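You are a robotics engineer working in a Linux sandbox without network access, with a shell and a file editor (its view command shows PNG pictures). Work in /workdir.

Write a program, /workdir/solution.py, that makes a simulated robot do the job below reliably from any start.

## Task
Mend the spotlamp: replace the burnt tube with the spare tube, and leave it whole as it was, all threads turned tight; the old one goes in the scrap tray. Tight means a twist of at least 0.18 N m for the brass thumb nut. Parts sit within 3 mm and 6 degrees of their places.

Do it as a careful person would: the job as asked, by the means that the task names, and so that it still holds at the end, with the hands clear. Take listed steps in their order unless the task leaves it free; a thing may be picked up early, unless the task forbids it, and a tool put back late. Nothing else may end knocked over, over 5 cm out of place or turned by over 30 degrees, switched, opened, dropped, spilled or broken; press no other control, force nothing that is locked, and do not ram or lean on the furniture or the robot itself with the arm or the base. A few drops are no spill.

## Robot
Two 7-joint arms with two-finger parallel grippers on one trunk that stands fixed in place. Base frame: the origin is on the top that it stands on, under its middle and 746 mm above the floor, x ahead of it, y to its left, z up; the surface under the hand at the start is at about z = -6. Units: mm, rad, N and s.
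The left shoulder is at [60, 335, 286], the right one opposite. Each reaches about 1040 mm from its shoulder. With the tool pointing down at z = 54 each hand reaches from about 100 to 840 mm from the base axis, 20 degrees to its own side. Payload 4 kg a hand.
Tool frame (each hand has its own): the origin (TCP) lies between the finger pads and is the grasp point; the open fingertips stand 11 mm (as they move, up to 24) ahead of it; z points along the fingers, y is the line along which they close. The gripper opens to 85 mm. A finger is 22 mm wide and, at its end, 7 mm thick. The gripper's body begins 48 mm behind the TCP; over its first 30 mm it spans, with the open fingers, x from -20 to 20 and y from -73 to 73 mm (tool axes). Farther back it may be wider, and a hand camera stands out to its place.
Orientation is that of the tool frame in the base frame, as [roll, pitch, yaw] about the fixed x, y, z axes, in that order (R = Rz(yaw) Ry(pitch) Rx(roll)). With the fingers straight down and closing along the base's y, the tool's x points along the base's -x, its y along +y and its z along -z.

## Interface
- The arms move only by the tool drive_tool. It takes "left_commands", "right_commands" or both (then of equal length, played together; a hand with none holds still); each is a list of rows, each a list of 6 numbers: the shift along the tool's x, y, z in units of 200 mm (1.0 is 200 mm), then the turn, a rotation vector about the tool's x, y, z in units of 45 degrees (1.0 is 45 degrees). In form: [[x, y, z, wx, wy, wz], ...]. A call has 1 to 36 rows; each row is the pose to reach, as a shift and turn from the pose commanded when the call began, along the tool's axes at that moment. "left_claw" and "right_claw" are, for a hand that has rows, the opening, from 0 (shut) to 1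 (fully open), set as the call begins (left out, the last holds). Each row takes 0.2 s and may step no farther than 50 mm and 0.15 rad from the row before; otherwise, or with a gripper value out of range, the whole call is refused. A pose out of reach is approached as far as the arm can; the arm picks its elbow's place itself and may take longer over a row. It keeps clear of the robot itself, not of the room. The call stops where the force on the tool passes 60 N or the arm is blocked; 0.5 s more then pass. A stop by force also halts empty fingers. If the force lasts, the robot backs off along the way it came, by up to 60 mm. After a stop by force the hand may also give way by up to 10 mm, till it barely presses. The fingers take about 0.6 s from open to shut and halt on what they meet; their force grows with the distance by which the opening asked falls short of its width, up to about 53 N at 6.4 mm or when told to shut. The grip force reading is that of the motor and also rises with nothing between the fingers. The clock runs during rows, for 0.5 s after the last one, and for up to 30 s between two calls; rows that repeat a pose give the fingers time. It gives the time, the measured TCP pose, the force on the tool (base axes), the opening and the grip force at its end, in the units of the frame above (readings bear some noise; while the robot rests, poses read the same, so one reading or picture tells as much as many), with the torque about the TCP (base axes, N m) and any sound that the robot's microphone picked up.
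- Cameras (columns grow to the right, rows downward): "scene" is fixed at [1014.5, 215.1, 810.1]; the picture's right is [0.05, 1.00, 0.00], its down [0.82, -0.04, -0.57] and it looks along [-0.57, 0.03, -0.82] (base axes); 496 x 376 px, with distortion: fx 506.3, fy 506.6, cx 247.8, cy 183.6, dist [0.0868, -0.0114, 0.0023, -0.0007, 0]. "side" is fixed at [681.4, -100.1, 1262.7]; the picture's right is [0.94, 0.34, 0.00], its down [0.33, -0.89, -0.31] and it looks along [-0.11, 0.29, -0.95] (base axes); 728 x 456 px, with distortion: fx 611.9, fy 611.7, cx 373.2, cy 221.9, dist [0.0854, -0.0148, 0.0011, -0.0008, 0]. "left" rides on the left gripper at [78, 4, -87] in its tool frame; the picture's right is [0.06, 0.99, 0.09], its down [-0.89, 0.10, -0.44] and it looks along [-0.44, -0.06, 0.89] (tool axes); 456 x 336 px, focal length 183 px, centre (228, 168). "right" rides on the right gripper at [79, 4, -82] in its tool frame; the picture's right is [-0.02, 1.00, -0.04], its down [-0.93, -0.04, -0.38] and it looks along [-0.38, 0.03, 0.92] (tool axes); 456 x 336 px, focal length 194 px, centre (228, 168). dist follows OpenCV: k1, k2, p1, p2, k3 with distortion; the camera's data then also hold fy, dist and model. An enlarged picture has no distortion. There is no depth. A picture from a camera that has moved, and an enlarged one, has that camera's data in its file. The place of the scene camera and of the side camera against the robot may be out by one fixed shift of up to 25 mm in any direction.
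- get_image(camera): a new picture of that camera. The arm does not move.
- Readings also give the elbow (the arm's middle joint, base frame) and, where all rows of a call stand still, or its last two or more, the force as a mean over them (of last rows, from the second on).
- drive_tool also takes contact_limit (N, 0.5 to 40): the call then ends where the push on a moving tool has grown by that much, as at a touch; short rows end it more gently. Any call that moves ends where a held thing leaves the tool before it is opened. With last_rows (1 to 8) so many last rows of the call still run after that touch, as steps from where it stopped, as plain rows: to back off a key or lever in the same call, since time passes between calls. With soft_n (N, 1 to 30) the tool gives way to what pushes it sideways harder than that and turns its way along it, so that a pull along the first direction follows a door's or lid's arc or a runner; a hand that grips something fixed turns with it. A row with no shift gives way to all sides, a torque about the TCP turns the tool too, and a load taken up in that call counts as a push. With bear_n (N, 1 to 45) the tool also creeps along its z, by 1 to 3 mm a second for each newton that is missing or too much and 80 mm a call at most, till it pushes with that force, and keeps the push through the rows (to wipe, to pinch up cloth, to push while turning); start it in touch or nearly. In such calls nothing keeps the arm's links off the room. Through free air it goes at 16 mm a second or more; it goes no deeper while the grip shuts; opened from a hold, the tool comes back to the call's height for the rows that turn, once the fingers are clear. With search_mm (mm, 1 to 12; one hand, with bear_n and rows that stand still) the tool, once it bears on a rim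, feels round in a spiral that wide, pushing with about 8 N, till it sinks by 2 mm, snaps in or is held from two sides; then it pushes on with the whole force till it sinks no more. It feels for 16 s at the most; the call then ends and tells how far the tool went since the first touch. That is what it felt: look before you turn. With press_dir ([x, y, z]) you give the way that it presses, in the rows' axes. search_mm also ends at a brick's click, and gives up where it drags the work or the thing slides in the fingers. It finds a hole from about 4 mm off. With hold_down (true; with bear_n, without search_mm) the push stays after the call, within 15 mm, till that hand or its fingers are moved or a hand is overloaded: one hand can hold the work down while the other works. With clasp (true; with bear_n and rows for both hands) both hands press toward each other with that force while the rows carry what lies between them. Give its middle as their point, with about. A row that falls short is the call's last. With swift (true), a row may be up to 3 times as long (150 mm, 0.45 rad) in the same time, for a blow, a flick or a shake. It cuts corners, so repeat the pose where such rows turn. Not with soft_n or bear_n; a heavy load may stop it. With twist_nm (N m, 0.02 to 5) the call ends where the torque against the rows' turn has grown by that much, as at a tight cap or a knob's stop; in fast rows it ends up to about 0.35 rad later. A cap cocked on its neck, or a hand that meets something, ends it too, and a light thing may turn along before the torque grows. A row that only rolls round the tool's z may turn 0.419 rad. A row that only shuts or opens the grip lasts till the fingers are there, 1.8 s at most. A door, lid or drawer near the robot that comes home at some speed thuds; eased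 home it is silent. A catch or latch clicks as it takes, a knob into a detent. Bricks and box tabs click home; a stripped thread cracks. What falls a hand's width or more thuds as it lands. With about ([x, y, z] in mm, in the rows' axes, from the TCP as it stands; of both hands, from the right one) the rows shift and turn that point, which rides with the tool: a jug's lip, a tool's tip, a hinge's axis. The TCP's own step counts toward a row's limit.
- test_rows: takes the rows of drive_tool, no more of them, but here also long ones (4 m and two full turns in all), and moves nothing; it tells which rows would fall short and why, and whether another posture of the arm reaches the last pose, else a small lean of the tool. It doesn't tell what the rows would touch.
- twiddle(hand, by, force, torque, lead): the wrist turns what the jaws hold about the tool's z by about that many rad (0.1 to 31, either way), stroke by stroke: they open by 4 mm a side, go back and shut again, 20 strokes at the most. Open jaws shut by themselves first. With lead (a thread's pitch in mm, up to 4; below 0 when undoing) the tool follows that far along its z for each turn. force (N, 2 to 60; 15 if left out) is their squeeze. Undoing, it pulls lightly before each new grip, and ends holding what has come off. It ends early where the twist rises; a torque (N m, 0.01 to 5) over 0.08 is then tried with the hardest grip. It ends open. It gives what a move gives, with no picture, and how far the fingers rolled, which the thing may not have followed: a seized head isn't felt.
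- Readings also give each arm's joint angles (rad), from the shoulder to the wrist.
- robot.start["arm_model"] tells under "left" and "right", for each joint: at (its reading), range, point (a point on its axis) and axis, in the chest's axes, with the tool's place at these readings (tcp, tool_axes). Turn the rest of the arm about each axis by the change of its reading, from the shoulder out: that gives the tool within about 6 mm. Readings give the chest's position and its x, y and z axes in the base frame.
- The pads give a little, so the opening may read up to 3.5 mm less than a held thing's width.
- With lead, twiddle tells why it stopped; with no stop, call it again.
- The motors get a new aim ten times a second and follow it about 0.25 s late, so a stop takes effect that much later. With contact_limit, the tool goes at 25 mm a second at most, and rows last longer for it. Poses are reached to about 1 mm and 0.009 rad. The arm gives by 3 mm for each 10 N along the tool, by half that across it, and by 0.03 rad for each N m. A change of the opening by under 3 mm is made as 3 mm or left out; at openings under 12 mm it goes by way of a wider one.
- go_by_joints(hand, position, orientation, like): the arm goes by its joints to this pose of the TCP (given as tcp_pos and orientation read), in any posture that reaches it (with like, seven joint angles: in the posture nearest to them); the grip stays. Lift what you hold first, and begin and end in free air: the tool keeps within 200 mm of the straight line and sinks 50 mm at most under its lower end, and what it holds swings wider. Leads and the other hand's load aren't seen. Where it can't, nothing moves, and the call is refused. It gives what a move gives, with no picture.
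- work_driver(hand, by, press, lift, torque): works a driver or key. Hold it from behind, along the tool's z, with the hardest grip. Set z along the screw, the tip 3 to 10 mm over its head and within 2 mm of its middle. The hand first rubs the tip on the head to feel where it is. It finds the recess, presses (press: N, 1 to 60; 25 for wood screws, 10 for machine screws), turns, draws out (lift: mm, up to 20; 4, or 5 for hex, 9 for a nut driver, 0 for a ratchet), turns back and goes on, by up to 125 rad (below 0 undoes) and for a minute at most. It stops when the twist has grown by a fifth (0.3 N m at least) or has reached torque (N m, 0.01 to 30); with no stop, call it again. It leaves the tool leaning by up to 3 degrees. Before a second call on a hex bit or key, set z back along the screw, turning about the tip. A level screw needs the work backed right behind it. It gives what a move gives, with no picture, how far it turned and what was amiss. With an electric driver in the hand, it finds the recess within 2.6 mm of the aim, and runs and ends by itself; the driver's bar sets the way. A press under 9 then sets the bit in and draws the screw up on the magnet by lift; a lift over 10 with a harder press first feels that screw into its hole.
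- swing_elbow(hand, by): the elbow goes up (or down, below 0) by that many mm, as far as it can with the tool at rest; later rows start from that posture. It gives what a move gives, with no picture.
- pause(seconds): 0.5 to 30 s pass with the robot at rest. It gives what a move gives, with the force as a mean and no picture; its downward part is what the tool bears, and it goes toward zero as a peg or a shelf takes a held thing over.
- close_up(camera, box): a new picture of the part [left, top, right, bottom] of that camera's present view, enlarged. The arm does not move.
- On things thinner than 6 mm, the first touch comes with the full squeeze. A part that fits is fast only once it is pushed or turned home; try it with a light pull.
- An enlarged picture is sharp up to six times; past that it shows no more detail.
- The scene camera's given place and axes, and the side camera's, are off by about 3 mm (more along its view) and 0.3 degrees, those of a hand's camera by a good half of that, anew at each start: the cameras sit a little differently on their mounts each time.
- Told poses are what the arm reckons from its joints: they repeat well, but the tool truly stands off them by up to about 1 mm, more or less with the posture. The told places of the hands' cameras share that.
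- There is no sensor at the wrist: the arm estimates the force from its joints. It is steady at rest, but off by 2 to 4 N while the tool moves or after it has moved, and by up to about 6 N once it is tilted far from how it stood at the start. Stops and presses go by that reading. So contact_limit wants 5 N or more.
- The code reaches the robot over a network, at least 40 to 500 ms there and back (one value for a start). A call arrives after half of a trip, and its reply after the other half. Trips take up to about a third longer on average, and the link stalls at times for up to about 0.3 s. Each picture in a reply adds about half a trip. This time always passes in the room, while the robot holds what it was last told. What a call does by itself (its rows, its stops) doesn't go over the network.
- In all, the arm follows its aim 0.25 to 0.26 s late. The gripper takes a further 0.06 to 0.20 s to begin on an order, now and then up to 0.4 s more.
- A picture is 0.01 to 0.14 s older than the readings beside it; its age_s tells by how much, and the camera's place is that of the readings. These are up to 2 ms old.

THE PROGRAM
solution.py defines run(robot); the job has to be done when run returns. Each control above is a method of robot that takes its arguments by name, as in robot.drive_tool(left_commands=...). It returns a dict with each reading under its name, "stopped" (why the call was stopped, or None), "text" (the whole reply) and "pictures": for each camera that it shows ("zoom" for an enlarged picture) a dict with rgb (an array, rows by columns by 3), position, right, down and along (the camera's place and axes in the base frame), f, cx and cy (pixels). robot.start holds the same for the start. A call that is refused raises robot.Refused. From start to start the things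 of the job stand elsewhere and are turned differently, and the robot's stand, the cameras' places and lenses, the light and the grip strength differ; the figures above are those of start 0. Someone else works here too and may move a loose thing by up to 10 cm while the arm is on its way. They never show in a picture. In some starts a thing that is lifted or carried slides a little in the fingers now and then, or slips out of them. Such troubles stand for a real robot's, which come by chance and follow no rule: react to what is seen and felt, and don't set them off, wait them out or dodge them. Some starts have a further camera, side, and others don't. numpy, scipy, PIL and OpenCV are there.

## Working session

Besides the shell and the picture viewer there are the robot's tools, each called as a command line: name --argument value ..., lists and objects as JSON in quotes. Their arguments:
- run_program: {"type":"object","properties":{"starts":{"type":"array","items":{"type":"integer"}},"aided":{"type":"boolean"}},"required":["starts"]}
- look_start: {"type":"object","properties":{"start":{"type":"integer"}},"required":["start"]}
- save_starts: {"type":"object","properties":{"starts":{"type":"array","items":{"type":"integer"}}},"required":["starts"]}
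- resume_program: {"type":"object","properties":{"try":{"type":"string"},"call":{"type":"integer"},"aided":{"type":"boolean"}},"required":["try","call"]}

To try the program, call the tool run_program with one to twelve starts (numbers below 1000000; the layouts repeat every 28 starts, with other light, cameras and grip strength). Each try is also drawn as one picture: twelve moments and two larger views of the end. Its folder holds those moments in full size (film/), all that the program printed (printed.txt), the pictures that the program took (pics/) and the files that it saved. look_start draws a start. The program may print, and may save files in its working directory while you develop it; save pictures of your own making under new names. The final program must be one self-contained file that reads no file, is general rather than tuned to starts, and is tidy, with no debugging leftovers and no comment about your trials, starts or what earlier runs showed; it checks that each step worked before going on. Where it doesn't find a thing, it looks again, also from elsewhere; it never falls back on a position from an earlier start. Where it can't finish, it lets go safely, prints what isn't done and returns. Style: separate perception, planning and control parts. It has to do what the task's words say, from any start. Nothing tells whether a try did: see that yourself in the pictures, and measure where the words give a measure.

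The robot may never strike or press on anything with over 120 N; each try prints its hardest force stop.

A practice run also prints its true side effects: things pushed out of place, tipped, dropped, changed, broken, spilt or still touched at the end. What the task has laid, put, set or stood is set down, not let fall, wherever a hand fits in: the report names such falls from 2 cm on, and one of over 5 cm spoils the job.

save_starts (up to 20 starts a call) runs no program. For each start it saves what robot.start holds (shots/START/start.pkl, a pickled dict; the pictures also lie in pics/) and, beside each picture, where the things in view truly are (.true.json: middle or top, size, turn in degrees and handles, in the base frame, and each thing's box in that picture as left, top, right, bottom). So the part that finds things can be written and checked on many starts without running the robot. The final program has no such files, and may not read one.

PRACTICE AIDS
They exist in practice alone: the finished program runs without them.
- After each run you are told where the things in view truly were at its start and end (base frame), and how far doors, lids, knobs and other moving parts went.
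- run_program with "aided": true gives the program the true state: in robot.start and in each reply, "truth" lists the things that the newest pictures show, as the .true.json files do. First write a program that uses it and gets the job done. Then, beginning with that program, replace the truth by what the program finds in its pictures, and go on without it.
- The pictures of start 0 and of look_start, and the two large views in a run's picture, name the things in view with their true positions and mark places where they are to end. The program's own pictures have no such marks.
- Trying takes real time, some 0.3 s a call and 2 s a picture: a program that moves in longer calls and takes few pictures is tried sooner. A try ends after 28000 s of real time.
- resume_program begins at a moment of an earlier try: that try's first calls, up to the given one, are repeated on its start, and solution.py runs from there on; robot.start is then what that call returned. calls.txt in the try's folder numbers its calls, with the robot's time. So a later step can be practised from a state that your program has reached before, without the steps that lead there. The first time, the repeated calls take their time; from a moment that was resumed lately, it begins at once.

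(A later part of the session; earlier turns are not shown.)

```bash
cd /workdir && sed -n 95,187p runs/054_start129/log.txt | cut -c1-220; ls runs/054_start129
```

```text
109 drive r 21 {'contac': 6.5} t 596.6 [346.6, -341.1, 18.0] h-5.4 [0.  0.1] F [2.2, 0.6, -1.3] Tz 0.08 w 25.6 g 78.3 j -0.23 j1 -0.1 e637 STOP stopped in row 18 (right hand): touch 
  * short -0.851 [ 0.79 -0.03]
110 drive r 3 {'right_': 0.43} t 598.0 [346.6, -341.1, 17.9] h-5.4 [0.  0.1] F [2.1, 0.3, -1.5] Tz 0.08 w 36.9 g 0.1 j -0.23 j1 -0.1 e637  
111 drive r 5  t 599.7 [346.4, -341.0, 48.1] h-5.4 [0.  0.1] F [1.2, -2.5, -3.1] Tz -0.09 w 36.9 g 0.1 j -0.213 j1 -0.1 e658  
== step 3 lift_off ['safety grille'] call 111
112 drive r 10 {'right_': 1.0} t 602.5 [540.5, -251.9, 159.0] h-4.9 [-0.1 -0. ] F [2.1, 0.9, -1.2] Tz -0.05 w 85.2 g 0.1 j -0.34 j1 0.2 e640  
  * #18 recognise GRILLE [ 553.05 -249.28   62.38] yaw -3.8 tilt 0.3 d [-1.46 -0.37  0.14] sup 0.96 col 0.88 ('TRUE', [553.0, -250.0, 77.0], -4.0, 0, 62.0)
115 drive r 3 {'right_': 0.25} t 604.4 [553.7, -249.4, 129.9] h-3.7 [-0.   0.4] F [1.7, -1.3, -0.9] Tz 0.01 w 20.8 g 0.1 j -0.323 j1 0.2 e623  
  * #19 recognise GRILLE [ 552.99 -249.61   62.45] yaw -3.8 tilt 0.3 d [-0.04 -0.33  0.07] sup 0.97 col 0.88 ('TRUE', [553.0, -250.0, 77.0], -4.0, 0, 62.0)
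118 drive r 8 {'contac': 6.5} t 607.3 [553.3, -249.3, 98.7] h-3.7 [-0.   0.4] F [3.1, 0.5, -0.5] Tz -0.02 w 20.8 g 0.0 j -0.33 j1 0.2 e612  
  * short 0.688 [0.11 0.09]
119 drive r 3 {'right_': 0.0} t 608.9 [553.8, -248.9, 98.8] h-3.7 [0.4 0.1] F [4.5, 0.8, 1.8] Tz 0.03 w 8.0 g 78.3 j -0.325 j1 0.2 e612  
120 drive r 5 {'contac': 10} t 610.6 [553.5, -248.9, 121.5] h-3.7 [0.5 0.1] F [2.2, 2.1, -1.7] Tz 0.01 w 7.6 g 79.0 j -0.318 j1 0.2 e621  
121 drive r 18  t 614.9 [290.2, -165.8, 73.4] h-4.9 [0.  0.1] F [-0.9, -0.2, -3.2] Tz -0.07 w 7.6 g 78.5 j -0.894 j1 1.1 e672  
  * #20 recognise GRILLE [ 290.5  -166.2    37.68] yaw -4.7 tilt 0.4 d [1.01 0.27 0.7 ] sup 0.93 col 0.92 ('TRUE', [291.0, -166.0, 52.0], -5.0, 0, 37.0)
  * held [ 1.02 -0.27 -0.69] [ 0.03 -0.19 -0.29]
124 drive r 4  t 617.0 [289.2, -164.7, 64.7] h-5.4 [-0.1 -0.3] F [-1.7, -0.3, -1.7] Tz 0.24 w 7.6 g 78.6 j -0.93 j1 1.1 e668  
125 drive r 21 {'contac': 6.5} t 620.9 [289.0, -164.0, 29.2] h-5.4 [-0.1 -0.2] F [0.5, -0.2, -3.6] Tz -0.18 w 7.6 g 78.3 j -0.96 j1 1.2 e646 STOP stopped in row 16 (right hand): touch 
  * short 1.143 [-0.28  0.74]
126 drive r 3 {'right_': 0.23} t 623.2 [289.1, -164.1, 29.0] h-5.4 [-0.1 -0.4] F [-0.1, -0.7, -2.7] Tz 0.09 w 19.6 g 0.0 j -0.963 j1 1.2 e646  
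127 drive r 6  t 625.0 [289.5, -164.5, 59.0] h-5.4 [-0.1 -0.4] F [0.8, 1.9, -2.6] Tz -0.27 w 19.6 g 0.1 j -0.932 j1 1.2 e665  
== step 4 lift_off ['filter screen'] call 127
128 drive r 11 {'right_': 1.0} t 628.0 [539.2, -253.2, 154.7] h-3.8 [0.3 0. ] F [1.0, -0.9, -1.4] Tz -0.09 w 85.2 g 0.0 j -0.3 j1 0.2 e640  
  * #21 recognise SCREEN [ 553.31 -249.55   56.14] yaw -3.7 tilt 0.1 d [ 0.28 -0.25 -0.02] sup 0.98 col 0.98 ('TRUE', [554.0, -250.0, 68.0], -4.0, 0, 56.0)
131 drive r 6 {'right_': 0.22} t 630.5 [549.6, -307.8, 121.9] h-3.7 [ 0.1 -0.4] F [2.7, -1.3, 0.6] Tz 0.06 w 19.6 g 0.0 j -0.194 j1 0.0 e628  
  * #22 recognise SCREEN [ 553.24 -249.86   56.26] yaw -3.7 tilt 0.1 d [-0.05 -0.32  0.12] sup 0.98 col 0.96 ('TRUE', [554.0, -250.0, 68.0], -4.0, 0, 56.0)
134 drive r 9 {'contac': 6.5} t 633.6 [549.6, -307.5, 88.7] h-3.7 [ 0.1 -0.5] F [1.3, 0.0, -1.6] Tz -0.03 w 19.6 g 0.0 j -0.216 j1 0.0 e614  
  * short -0.334 [ 0.05 -0.01]
135 drive r 3 {'right_': 0.0} t 635.2 [549.5, -307.5, 88.4] h-3.7 [ 0.1 -0.4] F [1.2, 0.0, -1.2] Tz -0.03 w 4.8 g 76.1 j -0.216 j1 0.0 e614  
136 drive r 6 {'contac': 10} t 637.1 [549.4, -307.4, 117.0] h-3.7 [-0.1 -0.5] F [2.4, -1.5, -2.5] Tz -0.1 w 4.8 g 76.3 j -0.209 j1 0.0 e626  
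137 drive r 22  t 642.2 [212.3, -71.5, 73.0] h-5.4 [0.2 0.1] F [2.0, -1.7, -2.2] Tz 0.02 w 4.8 g 76.1 j -1.342 j1 1.9 e668  
  * #23 recognise SCREEN [217.27 -13.28  40.58] yaw -5.1 tilt 0.9 d [-0.26  0.29 -0.28] sup 0.96 col 0.96 ('TRUE', [218.0, -13.0, 52.0], -5.0, 1, 39.0)
  * held [-0.26 -0.29  0.28] [-0.25 -0.5  -0.24]
140 drive r 4  t 644.3 [212.6, -71.3, 60.8] h-5.3 [-0.1 -1. ] F [2.4, -0.7, -2.2] Tz 0.15 w 4.8 g 76.5 j -1.389 j1 2.0 e662  
141 drive r 21 {'contac': 6.5} t 648.6 [212.6, -70.3, 24.3] h-5.4 [-0.  -1.1] F [1.8, -0.9, -2.6] Tz 0.05 w 4.8 g 76.2 j -1.424 j1 2.0 e639 STOP stopped in row 18 (right hand): touch 
  * short -0.421 [0.39 0.95]
142 drive r 3 {'right_': 0.2} t 650.1 [212.4, -70.3, 24.3] h-5.3 [-0.  -1.1] F [1.1, -0.6, -1.4] Tz -0.07 w 16.8 g 0.1 j -1.422 j1 2.0 e639  
143 drive r 6  t 651.9 [212.2, -70.8, 54.2] h-5.3 [-0.  -1.1] F [0.4, -0.3, 0.5] Tz -0.12 w 16.8 g 0.0 j -1.391 j1 2.0 e659  
== step 5 lift_off ['tube retainer'] call 143
144 drive r 7 {'right_': 1.0} t 654.1 [275.0, -167.3, 90.4] h-5.2 [-0.   0.1] F [-1.2, -1.0, -0.7] Tz -0.17 w 84.8 g 0.1 j -0.937 j1 1.1 e683  
  * #24 recognise GRILLE [ 289.35 -164.49   -7.62] yaw -5.2 tilt 0.4 d [-0.12 -0.   -1.1 ] sup 0.95 col 0.88 ('TRUE', [290.0, -164.0, 7.0], -5.0, 0, -8.0)
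147 drive r 11 {'right_': 1.0} t 657.6 [541.1, -253.9, 148.3] h-3.7 [-0.  -0.1] F [2.1, -0.4, -0.1] Tz -0.02 w 84.8 g 0.0 j -0.351 j1 0.2 e636  
  * #25 recognise RETAINER [ 553.02 -249.25   44.37] yaw -3.9 tilt 0.2 d [-0.31  0.29  0.27] sup 0.98 col 0.98 ('TRUE', [553.0, -249.0, 50.0], -4.0, 0, 44.0)
150 drive r 6 {'right_': 0.27} t 660.1 [548.3, -300.1, 101.3] h-3.7 [-0.1 -0.1] F [2.2, -1.2, -1.3] Tz -0.05 w 22.8 g 0.1 j -0.267 j1 0.0 e618  
151 drive r 2  t 661.2 [549.5, -300.5, 101.3] h-4.2 [ 0.4 -0.2] F [2.6, -1.1, -1.6] Tz -0.14 w 22.8 g 0.0 j -0.265 j1 -0.0 e618  
  * #26 recognise RETAINER [ 552.72 -249.34   44.44] yaw -3.9 tilt 0.2 d [-0.29 -0.11  0.07] sup 0.98 col 0.93 ('TRUE', [553.0, -249.0, 50.0], -4.0, 0, 44.0)
154 drive r 8 {'contac': 6.5} t 664.1 [549.2, -301.3, 69.6] h-4.2 [ 0.4 -0.2] F [2.9, -2.6, -1.3] Tz 0.17 w 22.8 g 0.0 j -0.274 j1 -0.0 e604  
  * short -0.070 [-0.31 -0.7 ]
155 drive r 2  t 665.1 [549.8, -300.2, 69.9] h-3.7 [ 0.4 -0.2] F [3.1, -3.6, -1.4] Tz 0.0 w 22.8 g 0.1 j -0.269 j1 0.0 e604  
156 drive r 3 {'right_': 0.0} t 666.8 [549.5, -300.3, 69.8] h-3.7 [ 0.4 -0.2] F [2.5, -3.4, -0.9] Tz -0.05 w 9.2 g 78.3 j -0.269 j1 0.0 e604  
157 drive r 9 {'contac': 10} t 669.3 [549.6, -300.0, 110.3] h-3.7 [0.4 0.2] F [1.2, -0.9, -4.4] Tz -0.15 w 8.8 g 78.4 j -0.251 j1 -0.0 e620  
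158 drive r 18  t 673.6 [284.9, -215.3, 67.8] h-4.7 [ 0.  -0.2] F [0.1, -0.2, -3.8] Tz 0.05 w 8.8 g 78.8 j -0.791 j1 0.8 e676  
  * #27 recognise RETAINER [ 288.99 -164.15   42.64] yaw -4.6 tilt 0.7 d [-0.39  0.28  0.58] sup 0.97 col 0.96 ('TRUE', [290.0, -164.0, 48.0], -5.0, 0, 41.0)
  * held [-0.38 -0.29 -0.58] [-0.51 -0.47 -0.26]
161 drive r 4  t 675.7 [285.1, -216.2, 57.0] h-5.5 [ 0.6 -0.6] F [1.5, -2.7, -1.8] Tz 0.07 w 8.8 g 78.3 j -0.803 j1 0.8 e670  
162 drive r 21 {'contac': 6.5} t 678.1 [284.1, -216.0, 29.3] h-5.5 [ 1.1 -0.5] F [0.5, 0.8, -2.4] Tz -0.02 w 8.8 g 78.8 j -0.82 j1 0.9 e650 STOP stopped in row 9 (right hand): touch 
163 drive r 16 {'contac': 6.5} t 679.6 [285.3, -215.6, 29.4] h-5.7 [ 0.8 -0.9] F [-0.5, 1.3, -0.1] Tz -0.02 w 8.8 g 78.3 j -0.827 j1 0.9 e651 STOP stopped in row 4 (right hand): touch 
  * short 8.026 [0.73 0.27]
164 drive r 7  t 681.7 [284.3, -216.3, 67.8] h-5.2 [ 0.6 -0.3] F [0.6, -0.8, -3.6] Tz -0.21 w 8.8 g 78.7 j -0.777 j1 0.8 e676  
  * layouts 16 0
  * layouts 40 0
  * layouts 90 0
  * SETBACK there is no room on the table to lay the parts aside
165 drive r 5 {'contac': 10} t 683.6 [284.6, -216.0, 89.1] h-5.2 [ 0.6 -0.3] F [2.4, 0.5, -2.1] Tz -0.12 w 8.8 g 78.6 j -0.737 j1 0.8 e686  
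  * layouts 16 0
  * layouts 40 0
  * layouts 90 0
  * SETBACK there is no room on the table to lay the parts aside
166 drive r 5 {'contac': 10} t 685.4 [285.0, -216.1, 111.5] h-5.2 [ 0.6 -0.3] F [1.3, -1.4, -2.6] Tz -0.17 w 8.8 g 78.3 j -0.686 j1 0.7 e694  
  * layouts 16 0
  * layouts 40 0
  * layouts 90 0
  * SETBACK there is no room on the table to lay the parts aside
167 drive r 5 {'contac': 10} t 687.2 [284.1, -216.3, 133.2] h-5.2 [ 0.6 -0.3] F [1.4, -1.0, -2.2] Tz -0.06 w 8.8 g 78.6 j -0.644 j1 0.7 e700  
  * layouts 16 0
  * layouts 40 0
  * layouts 90 0
  * SETBACK there is no room on the table to lay the parts aside
168 drive r 5 {'contac': 10} t 689.1 [284.4, -216.5, 154.8] h-5.2 [ 0.6 -0.3] F [1.5, -1.7, -2.3] Tz -0.04 w 8.8 g 78.5 j -0.606 j1 0.7 e704  
  * layouts 16 0
  * layouts 40 0
  * layouts 90 0
  * SETBACK there is no room on the table to lay the parts aside
  * layouts 16 0
  * layouts 40 0
  * layouts 90 0
169 drive r 36 {'contac': 10} t 697.2 [284.1, -216.5, 48.9] h-5.2 [ 0.6 -0.3] F [1.6, -0.5, -2.3] Tz 0.17 w 8.8 g 79.0 j -0.792 j1 0.8 e665  
170 drive r 19 {'contac': 10} t 699.8 [284.1, -216.5, 29.4] h-5.1 [ 0.8 -0.9] F [1.2, -1.4, -3.4] Tz 0.1 w 8.8 g 78.7 j -0.803 j1 0.9 e651 STOP stopped in row 9 (right hand): touch 
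171 drive r 3 {'right_': 0.25} t 701.3 [284.4, -216.5, 29.4] h-5.2 [ 0.5 -0.1] F [1.1, -1.5, -1.4] Tz 0.04 w 20.8 g 0.0 j -0.801 j1 0.9 e650  
172 drive r 5  t 702.9 [284.2, -216.6, 59.6] h-5.2 [ 0.5 -0.2] F [1.8, -0.5, -1.5] Tz -0.14 w 20.8 g 0.1 j -0.773 j1 0.8 e671  
173 drive r 3 {'right_': 0.32} t 704.4 [284.1, -216.6, 59.5] h-5.2 [ 0.5 -0.1] F [1.9, -0.5, -1.6] Tz -0.14 w 26.8 g 0.1 j -0.773 j1 0.8 e671  
174 drive r 9  t 706.9 [282.3, -216.9, 369.6] h-5.2 [ 0.5 -0.2] F [0.4, -1.2, -3.7] Tz -0.11 w 26.8 g 0.2 j -0.48 j1 0.6 e701  
real 1103 s cpu 13
calls.txt
film
film.png
fits.pkl
log.txt
pics
printed.txt
solution.py
state_1_57.bin
state_2_86.bin
state_3_111.bin
state_4_127.bin
state_5_143.bin
```

```bash
cd /workdir && for r in runs/054_start105 runs/054_start135 runs/054_start136 runs/053_start* ; do echo $r; awk '/== step 5/,/== step 6/' $r/log.txt | grep -E "short|held|GRILLE" | cut -c1-160; done; cat src/c_shapes.py
```

```text
runs/054_start105
  * #28 recognise GRILLE [292.37 155.17  -1.48] yaw 135.6 tilt 0.3 d [-0.68 -0.12 -0.5 ] sup 0.94 col 0.89 ('TRUE', [292.0, 155.0, 13.0], 135.0, 0, -2.0)
  * short 0.015 [-0.41 -0.38]
  * held [0.11 0.3  0.18] [ 0.36  0.29 -0.13]
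  * short 0.541 [0.03 0.18]
runs/054_start135
  * #24 recognise GRILLE [310.51 193.93   0.13] yaw 67.1 tilt 0.3 d [ 0.34  0.43 -0.08] sup 0.95 col 0.88 ('TRUE', [310.0, 194.0, 13.0], 67.0, 0, -1.0)
  * short -0.339 [-0.12  0.52]
  * held [0.1  0.45 0.56] [ 0.34 -0.01 -0.17]
  * short -0.534 [ 0.54 -0.28]
runs/054_start136
  * #23 recognise GRILLE [289.39 122.78  -7.75] yaw 72.2 tilt 0.1 d [ 0.74  0.07 -0.48] sup 0.97 col 0.88 ('TRUE', [289.0, 122.0, 5.0], 72.0, 0, -9.0)
  * short -0.514 [-0.29  0.25]
  * held [-1.28  0.32  0.56] [ 0.67 -0.03 -0.17]
  * short -0.963 [ 1.11 -0.15]
runs/053_start1
runs/053_start12
runs/053_start17
runs/053_start23
runs/053_start26
runs/053_start7
# ======================================================================================
# Perception: the lamp's parts. x runs from stud to stud; one scale factor sizes them all.
# ======================================================================================

STUD_X, STUD_TOP, STUD_RADIUS, HOLE_RADIUS = 86.7, 81., 2.6, 3.5
PLATE_X, BASE_X, BASE_Y, BLOCK_TOP, HANDLE_TOP = 96.3, 98., 56., 48.5, 27.6
SEAT_Y, SEAT_Z = (-32.2, 0., 32.2), 39.5
TUBE_RADIUS, TUBE_HALF, BAND_X = 7.4, 72., 49.2
NUT_RADIUS, NUT_HEIGHT, NUT_SEAT, PITCH = 11.5, 14.9, 69.7, 1.
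BOSS_RADIUS, WHEEL_Z, WHEEL_HALF, KNURL = 7.5, 9.9, 4.3, 0.8   # a nut is a knurled wheel on a plain boss
TRAY_X, TRAY_Y, TRAY_TOP, TRAY_FLOOR = 88.8, 42., 27., 3.5
BOARD_WIDTH, BOARD_HEIGHT = 480., 305.   # the most that a standing leaflet measures


def plate_shape(half_width, window, foot, top):
    shape = Shape()
    shape.walls((-PLATE_X, -half_width, foot), (PLATE_X, half_width, top), crease=True)
    shape.walls((-window[0], -window[1], foot), (*window, top), inward=True, crease=True, foot=top - foot > 8)
    for s in (-1, 1):
        shape.ring((s * STUD_X, 0, top), HOLE_RADIUS)
        shape.solid((s * window[0], -half_width, foot), (s * PLATE_X, half_width, top))
        shape.solid((-PLATE_X, s * window[1], foot), (PLATE_X, s * half_width, top))
    return shape


def screen_shape():
    shape = plate_shape(52, (63.5, 45), 0, 6)
    for low, high in ((52, 56.7), (-56.7, -52)):
        shape.walls((-14.5, low, 0), (14.5, high, 22), foot=False)
        shape.solid((-14.5, low, 0), (14.5, high, 22))
    return shape


def grille_shape(foot=0.):
    shape = plate_shape(50.4, (65.8, 45), foot, foot + 4.2)
    shape.walls((-26, -3.4, foot + 20.7), (26, 3.4, foot + HANDLE_TOP))
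    shape.solid((-26, -3.4, foot + 20.7), (26, 3.4, foot + HANDLE_TOP))
    for x in np.linspace(-52.3, 52.3, 8):
        shape.rod((x, -42, foot + 2.4), (x, 42, foot + 2.4), 1., 10)
    return shape


def add_studs(shape, foot):
    for x in (-STUD_X, STUD_X):
        shape.rod((x, 0, foot + 2), (x, 0, STUD_TOP - 2), STUD_RADIUS, 12)
        shape.ring((x, 0, STUD_TOP - 0.8), STUD_RADIUS, other_face=1, crease=False)
        shape.ring((x, 0, STUD_TOP), STUD_RADIUS - 0.75)
    return shape


def tube_shape(rings):
    shape = Shape()
    shape.rod((-54, 0, 0), (54, 0, 0), TUBE_RADIUS, 30)
    for s in (-1, 1):
        for x in rings:
            shape.ring((s * x, 0, 0), TUBE_RADIUS - 0.15, EX, face=1, other_face=1)
        shape.ring((s * 63.8, 0, 0), TUBE_RADIUS - 0.15, EX, face=s * EX, other_face=1, crease=False)
    return shape


def housing_shape():
    shape = Shape()
    for s in (-1, 1):
        low, high = sorted((s * 64.6, s * 92.8))
        shape.walls((low, -46.3, 24), (high, 46.3, BLOCK_TOP), foot=False, crease=True)
        shape.solid((low, -46.3, 24), (high, 46.3, BLOCK_TOP))
        shape.line((-62, s * 47.7, 24.5), (62, s * 47.7, 24.5))
    shape.walls((-BASE_X, -BASE_Y, 0.8), (BASE_X, BASE_Y, 24.5))
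    return add_studs(shape, BLOCK_TOP + 5)


def nut_shape():
    shape = Shape()
    shape.ring((0, 0, NUT_HEIGHT - 0.2), 3., count=48)
    shape.ring((0, 0, NUT_HEIGHT - 0.7), NUT_RADIUS, count=60, other_face=1, crease=False)
    shape.ring((0, 0, 3.8), NUT_RADIUS, count=60, face=-UP, other_face=1, crease=False)
    return shape


def tray_shape():
    shape = Shape()
    for s in (-1, 1):
        shape.line((8 - TRAY_X, s * TRAY_Y, TRAY_TOP), (TRAY_X - 8, s * TRAY_Y, TRAY_TOP))
        for start, end in ((8 - TRAY_Y, TRAY_Y - 9), (9 - TRAY_Y, TRAY_Y - 8)):
            shape.line((s * TRAY_X, start, TRAY_TOP), (s * TRAY_X, end, TRAY_TOP))
    return shape


def colour_masks(rgb, view):
    """Which of these pixels of a view have each of the colours that matter here, once its cast is taken out."""
    rgb = np.asarray(rgb / view.white, np.float32)
    hsv = cv2.cvtColor(rgb.reshape(-1, 1, 3), cv2.COLOR_RGB2HSV).reshape(rgb.shape) * (1, 1, view.white.max())
    (red, green, blue), (hue, saturation, value) = np.moveaxis(rgb, -1, 0), np.moveaxis(hsv, -1, 0)
    lit = value > 25
    return {"gold": (hue > 32) & (hue < 66) & (saturation > 0.24) & (red > 0.25),
            "brassy": (hue > 30) & (hue < 78) & (saturation > 0.15) & lit,   # gold, also where it glares
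            "red": ((hue > 340) | (hue < 19)) & (saturation > 0.33) & lit,
            "purple": (hue > 235) & (hue < 305) & (saturation > 0.15) & lit,
            "blue": (blue > 1.07 * np.maximum(red, green) + 0.035) & (green > 0.94 * red),
            "pale": (value > 0.6 * view.light) & (saturation < 0.35),
            "dark": (value < 0.72 * view.light) & ((saturation < 0.3) | ~lit)}


def mirrored(xs, ys, z):
    return np.array([(s * x, y, z) for s in (-1, 1) for x in xs for y in ys], float)


@dataclass(eq=False)
class Kind:
    """What a part looks like and how it is held."""
    shape: Shape
    half: tuple                   # half its length and width
    top: float                    # the height of its main edges over its origin
    colour: str
    marks: np.ndarray             # points that have that colour
    pinch: tuple = (0., 0., 0.)   # where the fingertips go
    width: float = 0.             # its width there
    seat: float = 0.              # the height of its origin in the lamp
    rest: float = 0.              # and on the table
    play: tuple = (15, 15, 8, 0.1, 0.1, 0.2)     # how far it may lie off a guess
    slack: tuple = (6, 1, 4, 0.1, 0.15, 0.02)    # how far it may shift in the fingers
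    least: float = 0.72                          # the share of its edges that has to show
    tipped: float = 0.                           # how far it has fallen over, toward its x

    @property
    def round(self):
        return self.half[0] == self.half[1]

    @property
    def tubular(self):
        return self.rest > 0

    @property
    def on_side(self):
        return np.sin(self.tipped) > 0.1

    def corners(self, start=-1., end=1.):
        """The corners of its top between two shares of its half length."""
        return np.array([(x * self.half[0], y * self.half[1], self.top) for x in (start, end) for y in (-1, 1)])


END_BAR = (70, 76, 82, 90), (-40, -25, -12, 12, 25, 40)
HOUSING = Kind(housing_shape(), (BASE_X, BASE_Y), BLOCK_TOP, "pale", mirrored(*END_BAR, BLOCK_TOP),
               play=LYING, least=0.64)
RETAINER = Kind(plate_shape(52.3, (64.7, 44), 0, 11.2), (PLATE_X, 53), 11.2, "dark", mirrored(*END_BAR, 11.2),
                pinch=(0, 48.15, 1.5), width=8.3, seat=BLOCK_TOP)
SCREEN = Kind(screen_shape(), (PLATE_X, 57), 6, "purple", mirrored(*END_BAR, 6),
              pinch=(0, 54.35, 8.5), width=4.7, seat=59.8)
GRILLE = Kind(grille_shape(), (PLATE_X, 51), 4.2, "dark", mirrored((9, 15, 19, 23), (0,), 26),
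              pinch=(0, 0, 11), width=6.8, seat=65.5)
SPARE = Kind(tube_shape((47, 51.4, 56.2)), (TUBE_HALF, 8), 0, "blue", mirrored((48.4, 49.2, 50), (-3, 0, 3), 6.6),
             pinch=(0, 0, -6), width=2 * TUBE_RADIUS, seat=SEAT_Z, rest=TUBE_RADIUS,
             play=(15, 15, 12, FIXED, 0.15, 0.2), slack=(6, 1, 4, FIXED, 0.15, 0.02))
BURNT = replace(SPARE, shape=tube_shape((25.3, 56.2)), colour="dark", marks=mirrored((32, 40, 48), (-3, 0, 3), 6.6),
                play=(15, 15, 0.5, FIXED, 0.005, 0.2), slack=(6, 1, 0.3, FIXED, 0.01, 0.02))
NUT = Kind(nut_shape(), (NUT_RADIUS, NUT_RADIUS), NUT_HEIGHT, "brassy", mirrored((5, 7, 9), (-4, 0, 4), NUT_HEIGHT),
           pinch=(0, 0, 3), width=2 * NUT_RADIUS, seat=NUT_SEAT,
           play=(15, 15, 0.3, FIXED, FIXED, FIXED), slack=(4, 1, 0.3, FIXED, FIXED, FIXED))
TRAY = Kind(tray_shape(), (TRAY_X, TRAY_Y), TRAY_TOP, "red", mirrored((20, 45, 70), (-38, 38), 24),
            play=(15, 15, 3, FIXED, FIXED, 0.2))
SHUT_LAMP = grille_shape(GRILLE.seat)
STUDS = add_studs(Shape(), NUT_SEAT)


def fallen_nut(tipped):
    """A nut that has fallen over, with its wheel above the origin."""
    shape, axis = Shape(), turn(EY * tipped)[:, 2]
    radius = NUT_RADIUS + KNURL * axis[0]
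    wheel = UP * max(r * axis[0] + (WHEEL_Z - z) * axis[2] for r, z in ((BOSS_RADIUS, 0), (NUT_RADIUS, NUT_HEIGHT)))
    foot = wheel - WHEEL_Z * axis
    shape.rod(wheel - 3.5 * axis, wheel + 3.5 * axis, radius, 2 + int(8 * axis[0]))
    for s, end in ((-1, foot), (1, foot + NUT_HEIGHT * axis)):
        shape.ring(end, 3., axis, 32, s * axis, s * axis)
        shape.ring(wheel + s * WHEEL_HALF * axis, radius, axis, 60, s * axis, 1, crease=False)
    if axis[2] < 0.1:
        shape.ring(foot, BOSS_RADIUS, axis, 60, -axis, 1)
        shape.rod(foot + 0.5 * axis, foot + 3 * axis, BOSS_RADIUS, 2 + int(4 * axis[0]))
    return replace(NUT, shape=shape, top=wheel[2], marks=wheel + mirrored((1, 3), (-8, -6, 6, 8), 2),
                   pinch=(0, 0, max(wheel[2] - 8, 1.2)), play=LYING, slack=(4, 1, 1, FIXED, 0.1, 0.1), tipped=tipped)


LEANING_NUT, LYING_NUT, INVERTED_NUT = (fallen_nut(angle) for angle in np.radians([42, 90, 180]))
```

```bash
cd /workdir && cat src/f_plan.py; cat runs/054_start129/printed.txt | tail -30
```

```text
# ======================================================================================
# Planning
# ======================================================================================

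SHOULDERS = {"left": vec(60, 335, 286), "right": vec(60, -335, 286)}
WRIST_TO_TCP, LEAST_REACH, EASY_REACH, FULL_REACH = 309.5, 250., 712., 731.
HAND_BALLS = np.array([(0, 0, 0, 24), (0, 36, -45, 36), (0, -36, -45, 36), (82, 0, -102, 34),
                       (0, 0, -110, 48), (0, 0, -180, 48), (0, 0, -250, 48)], float)
OPEN_FINGER_BALLS = np.array([(0, 46, -4, 16), (0, -46, -4, 16)], float)
FINGER_WIDTH, FINGER_THICKNESS, TUBE_GAP = 22., 7., 4.
TIPPING = -0.35, 1.01   # the tool's pitch as it takes a fallen nut, and as it sets it down
POSTS = [at_height(foot + 50 * towards(angle), z) for foot in (np.zeros(3), *SHOULDERS.values())
         for angle in np.linspace(-2, 2, 9) for z in range(0, 300, 25)]   # the trunk and the arms' feet


def stretch_to(side, tool):
    """How far the wrist is from the shoulder with the tool at this pose."""
    return norm(tool.p - WRIST_TO_TCP * tool.R[:, 2] - SHOULDERS[side])


def azimuth(side, point):
    return bearing(point - SHOULDERS[side])


def wrist_angle(side, tool):
    """The tool's heading against the arm's: the wrist's stops lie near a half turn."""
    return wrap(heading_and_lean(tool.R)[0] - azimuth(side, tool.p))


def lean_into_reach(side, tool, about=None, reach=FULL_REACH):
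    """Lean the tool about a point by as little as brings the wrist within the arm's range."""
    about = tool((0, 0, 24)) if about is None else about
    axis = np.cross(towards(azimuth(side, about)), UP) * np.sign(stretch_to(side, tool) - 500)
    for _ in range(70):
        if LEAST_REACH <= stretch_to(side, tool) <= reach:
            break
        tool = tool.turned(0.0125 * axis, about)
    return tool


def choose_side(lamp):
    """The arm that reaches both nuts best."""
    return min(SHOULDERS, key=lambda side: max(apart(lamp((x, 0, 0)), SHOULDERS[side]) for x in (-STUD_X, STUD_X)))


def stations(side, wrist, start, target):
    """Two poses as (x, y, z, heading, lean), the way round between them that avoids the wrist's stops."""
    first, last = (np.hstack([pose.p, *heading_and_lean(pose.R)]) for pose in (start, target))
    swing = azimuth(side, target.p) - azimuth(side, start.p)
    last[3] = first[3] + wrap(wrist + last[3] - first[3] - swing) - wrist + swing
    return first, last


def path_through(side, stops, stride=45.):
    """Poses along straight lines from station to station, with a short rest at each."""
    path = []
    for a, b in zip(stops, stops[1:]):
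        step = b - a
        count = int(max(norm(step[:3]) / stride, (abs(step[3]) + norm(step[4:])) / 0.135)) + 1
        path += [*np.linspace(a, b, count + 1)[1:], b] if step.any() else []
    return [lean_into_reach(side, Pose(s[:3], tool_axes(s[3], s[4:]))) for s in path + [stops[-1]]]


def overlap(places, place, half, other_half):
    """At which of the places (rows of x, y and yaw) a rectangle meets another one at `place`."""
    offset = (places[:, 0] - place[0]) + 1j * (places[:, 1] - place[1])
    cos, sin = np.abs(np.cos(places[:, 2] - place[2])), np.abs(np.sin(places[:, 2] - place[2]))
    meets = np.ones(len(places), bool)
    for yaw, own, other in ((places[:, 2], half, other_half), (place[2], other_half, half)):
        local = offset * np.exp(-1j * yaw)
        meets &= np.abs(local.real) < own[0] + other[0] * cos + other[1] * sin
        meets &= np.abs(local.imag) < own[1] + other[0] * sin + other[1] * cos
    return meets


def grip_on(kind, scale, heading, flank=1, along=0., pitch=0., roll=0.):
    """The tool's pose in the part's frame. Pitch raises the camera's side, roll goes round the part.

    However the tool leans, the lowest corner of its fingers goes no deeper than the part's pinch.
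    """
    tips = vec(*kind.pinch) * (1, flank, 1) * scale + along * EX
    sag = (FINGER_WIDTH / 2 * abs(np.sin(pitch))
           + (kind.width / 2 + TUBE_GAP + FINGER_THICKNESS) * abs(np.sin(roll)))
    tips[2] = (tips[2] + sag) / np.cos(pitch)
    upright = Pose(tips + UP * tip_ahead(kind.width * scale), tool_axes(heading))
    return upright.turned(upright.R[:, 1] * pitch, along * EX).turned(EX * roll, along * EX)


class Bench:
    """What stands on the table and where it is bare; from that, the ways, grips and places for one arm."""

    def __init__(self, side, pairs, lamp, scale):
        self.side, self.scale, self.grid = side, scale, Grid(lamp.p, 700, 4.)
        self.low = bare_table([pair[0] for pair in pairs], self.grid, lamp) | self.by_lamp(lamp, 25)
        self.headroom = self.depth(self.low)
        tall = tall_things(pairs, lamp.p[2])
        unknown = self.grid.points(lamp.p[2])[::3, ::3][~self.low[::3, ::3]]
        self.tall = KDTree(np.vstack([POSTS, whole_boards(tall[~self.by_lamp(lamp, 20, tall)], unknown)]))
        self.leeway = self.tall.query(self.grid.points(lamp.p[2] + 80), distance_upper_bound=200)[0]
        self.snags = []   # poses of the tool on the way to which it has met something

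    def by_lamp(self, lamp, margin, points=None):
        """Which points, or cells of the map, lie over the lamp or within a margin round it."""
        local = np.abs(lamp.inverse()(self.grid.points(0.) if points is None else points))
        return (local[..., :2] < np.multiply(HOUSING.half, self.scale) + margin).all(-1)

    def depth(self, cells):
        """How far each cell lies inside the cells given; below zero, outside."""
        return self.grid.cell * (ndimage.distance_transform_edt(cells) - ndimage.distance_transform_edt(~cells))

    def read(self, layer, points):
        index = np.clip(self.grid.index(points), 0, self.grid.count - 1)
        return layer[index[..., 1], index[..., 0]]

    def clearance(self, tool, balls=HAND_BALLS):
        """The gap between the hand and the nearest tall thing."""
        return min((self.tall.query(tool(balls[:, :3]))[0] - balls[:, 3]).min(), 100)

    def safe_height(self, tool, balls, lamp):
        """The least height of the TCP at which the balls pass over the lamp and low things."""
        centres = tool(balls[:, :3])
        ground = np.where(self.by_lamp(lamp, 25 + balls[:, 3:], centres), 94 * self.scale + 14, 46)
        return (lamp.p[2] + ground + balls[:, 3] + tool.p[2] - centres[:, 2]).max()

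    def route(self, wrist, start, target, balls, lamp, stride):
        """A way up, across and down on which the balls clear the lamp, low things and tall things."""
        first, last = stations(self.side, wrist, start, target)
        aside = np.r_[np.cross(unit(at_height(target.p - start.p, 0)), UP), np.zeros(4)]
        best = (np.inf, None)
        for detour, share in [(0, 0.5)] + list(product((0, -60, 60, -120, 120, -190, 190), (0.5, 0, 1))):
            middle = (first + last) / 2 + detour * aside
            middle[3] = first[3] + share * (last[3] - first[3])
            stops = np.array([first, last] if (detour, share) == (0, 0.5) else [first, middle, last])
            height = max(self.safe_height(pose, balls, lamp) for pose in path_through(self.side, stops))
            stops[stops[:, 2] < height - 3, 2] = height
            path = path_through(self.side, [first, *stops, last], stride)
            lack = sum(max(35 - self.clearance(pose, balls), 0) ** 3 for pose in path)
            best = min(best, (lack / 400 + len(path), path), key=lambda pair: pair[0])
            if not lack:
                break
        return best[1]

    def places_for(self, kind, lamp):
        """Where a part could lie, best first, as rows of x, y, yaw and cost."""
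        shoulder = at_height(SHOULDERS[self.side], 0)
        room = self.depth(self.low & ~self.by_lamp(lamp, 40 if kind.round else 25))
        centres = self.grid.points(lamp.p[2])[::2, ::2].reshape(-1, 3)
        past_trunk = norm(np.linspace(shoulder, centres, 12), axis=2).min(0)
        centres = centres[(centres[:, 0] > 130) & (past_trunk > 175) & (self.read(room, centres) > 30)]
        outline = np.array(list(product(np.linspace(-1, 1, 7), np.linspace(-1, 1, 4), [0.])))
        outline *= vec(*kind.half, 0) * self.scale
        pinches = vec(*kind.pinch) * [(1, 1, 0), (1, -1, 0)] * self.scale
        rows = []
        for twist in (0.,) if kind.round else np.radians(np.arange(-90, 91, 15)):
            turned = level((0, 0, 0), lamp.yaw + twist)
            gap = self.read(room, centres[:, None] + turned(outline)).min(1)
            spans = norm(centres[:, None] + turned(pinches) - shoulder, axis=2)
            cost = norm(centres - lamp.p, axis=1) + 40 * abs(twist) + 8 * np.maximum(35 - gap, 0)
            cost += np.maximum(115 - self.read(self.headroom, centres), 0)
            cost += 1.5 * np.maximum(LEAST_REACH + 35 - spans.min(1), 0)
            for share in (0.25, 0.5, 0.75, 1.):
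                passing = lamp.p + share * (centres - lamp.p)
                swept = passing[:, None] + level((0, 0, 0), lamp.yaw + share * twist)(outline)
                cost += 8 * share * np.maximum(70 - self.read(self.leeway, swept), 0).max(1)
                cost += 4 * share * np.maximum(160 - self.read(self.leeway, passing), 0)
            fit = (gap > 10) & (spans.max(1) > LEAST_REACH + 5) & (spans.max(1) < EASY_REACH - 30)
            rows.append(np.column_stack([centres[:, :2], np.full(len(cost), turned.yaw), cost])[fit])
        rows = np.concatenate(rows)
        return rows[np.argsort(rows[:, 3])]

    def clear_of(self, kind, places, others):
        """The places at which a part leaves room for the fingers beside the others, given as (kind, pose)."""
        for other, pose in others:
            halves = (np.multiply(k.half, self.scale) + (11 if k.half[1] > 20 else 20) for k in (kind, other))
            places = places[~overlap(places, (*pose.p[:2], pose.yaw), *halves)]
        return places

    def lay_out(self, kinds, lamp, obstacles):
        """Places for parts that are clear of each other and of the obstacles."""
        options = [self.clear_of(kind, self.places_for(kind, lamp), obstacles) for kind in kinds]
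        for fineness in (16, 40, 90):
            layouts = []
            for ranks in product(np.linspace(0, 0.999, fineness) ** 2, repeat=min(2, len(kinds) - 1)):
                taken, total = [], 0.
                for kind, places, rank in zip_longest(kinds, options, ranks, fillvalue=0):
                    places = self.clear_of(kind, places, taken)
                    if not len(places):
                        break
                    x, y, yaw, cost = places[int(rank * len(places))]
                    taken.append((kind, level((x, y, lamp.p[2] + kind.rest * self.scale), yaw)))
                    total += cost
                else:
                    layouts.append((total, [pose for _, pose in taken]))
            trace("layouts", fineness, len(layouts))  # DEV
            if layouts:
                return min(layouts, key=lambda pair: pair[0])[1]
        raise Trouble("there is no room on the table to lay the parts aside")

    def tipping_place(self, lamp, obstacles):
        """A place for a nut with room for the hand to lean to and fro, turned the way that the hand is to face."""
        def cost(place):
            total = 0.3 * apart(place.p, lamp.p)
            for tool in (place * grip_on(NUT, self.scale, 0., pitch=pitch) for pitch in TIPPING):
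                total += self.awkwardness(tool) + self.awkwardness(tool.shifted(30 * (UP - tool.R[:, 2])))
                total += 10 * self.safe_height(tool, HAND_BALLS[1:], lamp)
                total -= np.minimum(self.read(self.headroom, tool(HAND_BALLS[:5, :3])), 70).sum()
            return total

        places = self.clear_of(NUT, self.places_for(NUT, lamp), obstacles)[:1500:8]
        return min((level(at_height(place, lamp.p[2]), azimuth(self.side, place[:3]) + angle)
                    for place, angle in product(places, np.linspace(-1.1, 1.1, 7))), key=cost)

    def awkwardness(self, tool):
        """A cost for holding the tool so: out of reach, near the wrist's stops or close to something."""
        wrist = abs(wrist_angle(self.side, tool))
        stretch = stretch_to(self.side, tool.shifted(20 * UP))
        unknown_ground = np.clip(15 - self.read(self.headroom, tool(HAND_BALLS[1:4, :3])), 0, 80).sum()
        return (40 * max(stretch - EASY_REACH, LEAST_REACH + 10 - stretch, 0) + 10 * wrist + 600 * max(wrist - 2.1, 0)
                + 0.2 * unknown_ground + 0.2 * max(45 - self.clearance(tool), 0) ** 2)

    def choose_grip(self, kind, source, goal, lamp):
        """The grip that suits both taking the part and putting it at its goal."""
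        if kind.round:
            headings = np.radians(np.arange(0, 360, 180 if kind.on_side else 30))
            pitches = (0.,) if self.by_lamp(lamp, 0, goal.p) else (0., -0.3, 0.3)
            grips = [(grip_on(kind, self.scale, heading, pitch=pitch), 500 * abs(pitch))
                     for heading, pitch in product(headings, pitches)]
        elif kind.tubular:
            rolls = (0.,) if self.by_lamp(lamp, 0, source.p) else np.linspace(-0.18, 0.18, 7)
            grips = [(grip_on(kind, self.scale, heading, 1, along, pitch, roll),
                      abs(along) + 250 * abs(pitch) + 600 * abs(roll))
                     for heading, along, pitch, roll in product((0., np.pi), (0., -10., 10.),
                                                                np.arange(-0.32, 0.75, 0.08), rolls)]
        else:
            grips = [(grip_on(kind, self.scale, heading, flank), 0.) for heading in (0., np.pi) for flank in (1, -1)]
        best = (np.inf, None)
        for grip, price in sorted(grips, key=lambda pair: pair[1]):
            cost = price + self.strain(source * grip, lamp) if price < best[0] else np.inf
            if cost < best[0]:
                cost += self.choose_put(kind, grip.inverse(), goal, lamp)[1]
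            best = min(best, (cost, grip), key=lambda pair: pair[0])
        return best[1]

    def choose_put(self, kind, held, goal, lamp):
        """The tool's pose that has the held part lie at its goal, and the cost of that pose."""
        if kind.round:
            options = [(level(goal.p, goal.yaw + twist), 200 * abs(twist) * kind.on_side)
                       for twist in np.radians(np.arange(-180, 180, 30))]
        elif kind.tubular:
            upright = -np.arctan2(held.R[2, 1], -held.R[2, 2])
            rolls = (0.,) if self.by_lamp(lamp, 0, goal.p) else np.arange(-0.5, 0.55, 0.1)
            options = [(Pose(way.p, way.R @ turn(EX * (upright + roll))), 250 * abs(roll))
                       for way in (goal, goal.half_turned()) for roll in rolls]
        else:
            options = [(goal, 0.)]
        tools = [(pose * held.inverse(), price) for pose, price in options]
        return min(((tool, price + self.strain(tool, lamp)) for tool, price in tools), key=lambda pair: pair[1])

    def strain(self, tool, lamp):
        """The awkwardness of a low pose: the lamp may block the view or the hand, as may what it has met before."""
        again = sum(np.exp(-(norm(tool.p - snag.p) / 12) ** 2) * (tool.R[:, 1] @ snag.R[:, 1]) ** 4
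                    for snag in self.snags)
        cost = self.awkwardness(tool) + 200 * again
        if self.by_lamp(lamp, 5, tool((0, 0, 20))):
            return cost
        local, size = lamp.inverse() * tool, vec(*HOUSING.half, 90) * self.scale
        hidden = blocked(local([(0, 0, 15)]), local(HAND_BALLS[3, :3]), [(-size, size)])[0]
        gaps = norm(np.maximum(np.abs(local(HAND_BALLS[1:4, :3])) - size, 0), axis=1) - HAND_BALLS[1:4, 3]
        return cost + 800 * hidden + (np.maximum(3 - gaps, 0) ** 2).sum()


Setback: there is no room on the table to lay the parts aside.
Setback: there is no room on the table to lay the parts aside.
Setback: there is no room on the table to lay the parts aside.
Setback: there is no room on the table to lay the parts aside.
Setback: there is no room on the table to lay the parts aside.
Not done: take off the tube retainer; put the burnt tube in the scrap tray; fit the spare tube; put back the tube retainer; put back the filter screen; put back the safety grille; screw the far thumb nut tight; screw the near thumb nut tight; leave the lamp where it stood.
```

```bash
cd /workdir && ls runs/054_start129/pics | tail -20; ls runs/054_start129/film; tail -32 runs/054_start129/calls.txt | cut -c1-150; cat dev/lib2.py | head -60
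```

```text
163_zoom.json
163_zoom.png
164_zoom.json
164_zoom.png
171_zoom.json
171_zoom.png
172_zoom.json
172_zoom.png
174_zoom.json
174_zoom.png
175_zoom.json
175_zoom.png
178_zoom.json
178_zoom.png
179_zoom.json
179_zoom.png
185_zoom.json
185_zoom.png
186_zoom.json
186_zoom.png
00_0s.png
01_16s.png
02_28s.png
03_47s.png
04_60s.png
05_78s.png
06_89s.png
07_331s.png
08_370s.png
09_541s.png
10_615s.png
11_707s.png
143 651.9 s drive_tool
144 654.1 s drive_tool
145 654.3 s close_up
146 654.5 s close_up
147 657.6 s drive_tool
148 657.8 s close_up
149 658.0 s close_up
150 660.1 s drive_tool
151 661.2 s drive_tool
152 661.4 s close_up
153 661.6 s close_up
154 664.1 s drive_tool
155 665.1 s drive_tool
156 666.8 s drive_tool
157 669.3 s drive_tool
158 673.6 s drive_tool
159 673.8 s close_up
160 674.0 s close_up
161 675.7 s drive_tool
162 678.1 s drive_tool
163 679.6 s drive_tool
164 681.7 s drive_tool
165 683.6 s drive_tool
166 685.4 s drive_tool
167 687.2 s drive_tool
168 689.1 s drive_tool
169 697.2 s drive_tool
170 699.8 s drive_tool
171 701.3 s drive_tool
172 702.9 s drive_tool
173 704.4 s drive_tool
174 706.9 s drive_tool
exec(open('/workdir/dev/lib.py').read())
def fits(run):
    F,P=pickle.load(open(glob.glob(f'/workdir/runs/{run}/fits.pkl')[0],'rb'))
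    def pic(n): return dict(P[n],rgb=cv2.imdecode(P[n]['rgb'],1)[:,:,::-1].copy())
    def view(n,mount,tool,w,light,wide=False):
        p=pic(n)
        if wide: p=dict(pic(n-3),rgb=np.vstack([np.hstack([pic(n-3)['rgb'],pic(n-2)['rgb']]),np.hstack([pic(n-1)['rgb'],p['rgb']])]))
        return View(p,mount,tool and Pose(*tool),w,light)
    def get(i):
        n,tag,name,g,f,s,vs=F[i];return globals()[name],Pose(*g),Pose(*f),s,[view(*v) for v in vs]
    return F,P,get,view
def show(run,idx,cols=4,k=1):
    F,P,get,_=fits(run);ims=[]
    for i in idx:
        kind,g,f,s,V=get(i);ims+=[overlay(getattr(kind,'shape',kind),f,s,v,k) for v in V]
    sheet(ims,cols)
if __name__=='__main__' and len(sys.argv)>2 and sys.argv[0].endswith('lib2.py'): show(sys.argv[1],list(map(int,sys.argv[2:])))
def all_views(run,mount=None,light=None):
    """every picture of a run as a View with its tool pose (from the log); stitched ones under their last call"""
    import re
    F,P,get,view=fits(run);T={}
    for l in open(glob.glob(f'/workdir/runs/{run}/log.txt')[0]):
        m=re.match(r'(\d+) \w+ [lr] .* t [\d.]+ (\[.*?\]) h(\S+) \[(.*?)\] F .* w (\S+) g',l)
        if m: T[int(m[1])]=((vec(*eval(m[2])),tool_axes(np.radians(float(m[3])),np.radians([*map(float,m[4].split()),0]))),float(m[5]))
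    out={}
    for n in P:
        k=max([t for t in T if t<n],default=None)
        if k is None: continue
        wide=all(n-j in P and abs(P[n-j]['f']-P[n]['f'])<.01 for j in range(4)) and P[n]['cx']<1
        v=view(n,mount,T[k][0],T[k][1],light,wide);v.kind='wide' if wide else 'plain' if abs(P[n]['cx']-228)<.01 and P[n]['f']<230 else 'zoom';out[n]=v
    return out
def state(run,step):
    import zlib,io
    class U(pickle.Unpickler):
        def persistent_load(s,i): return None if i=='robot' else globals()[i]
    f=sorted(glob.glob(f'/workdir/runs/{run}/state_{step}_*.bin'))[0]
    return U(io.BytesIO(zlib.decompress(open(f,'rb').read()))).load()
def true_things(s):
    import json
    return {t['name']:t for f in glob.glob(f'/workdir/shots/{s if s<40 else s%28}/pics/*.true.json') for t in (lambda j: j if isinstance(j,list) else j['things'])(json.load(open(f)))}
def bench_map(b,lamp,places,s,k=3,paths=()):
    im=np.repeat(np.repeat(np.where(b.low[...,None],(200,200,200),(90,90,90)).astype(np.uint8),k,0),k,1).copy()
    px=lambda p:np.round((np.asarray(p)[...,:2]-b.grid.origin)/b.grid.cell*k).astype(np.int32)
    for p in sorted(b.tall.data,key=lambda p:p[2]): cv2.circle(im,tuple(map(int,px(p))),1,(int(np.clip(p[2],0,255)),0,int(255-np.clip(p[2],0,255))),-1)
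    rect=lambda pose,h,c:cv2.polylines(im,[px(pose(np.array([(1,1,0),(1,-1,0),(-1,-1,0),(-1,1,0)])*vec(*h,0)))],True,c,1)
    for n,t in true_things(s).items():
        if len(t['size'])>2 and t['size'][2]>45 and 'lamp h' not in n: rect(level(t['centre'],np.radians(t['yaw'])),np.array(t['size'][:2])/2,(255,255,0))
    for kind,pose in [(HOUSING,lamp)]+list(places): rect(pose,np.multiply(kind.half,b.scale),(0,120,0))
    for path in paths: cv2.polylines(im,[px([p.p for p in path])],False,(0,0,0),1)
    for p in (*SHOULDERS.values(),vec(0,0,0)): cv2.circle(im,tuple(map(int,px(p))),20,(0,0,0),2)
    a,c=px(vec(-20,lamp.p[1]-480,0)),px(vec(940,lamp.p[1]+480,0))
    return cv2.resize(im[max(a[1],0):c[1],max(a[0],0):c[0]][::-1],(600,600),interpolation=cv2.INTER_AREA)
def png(run,n): return load(glob.glob(f'/workdir/runs/{run}/pics/%03d_*.png'%n)[0])
def wide(run,n,**k):
    P=[png(run,n+j) for j in range(4)]
    return View(dict(P[0],rgb=np.vstack([np.hstack([P[0]['rgb'],P[1]['rgb']]),np.hstack([P[2]['rgb'],P[3]['rgb']])])),**k)
```

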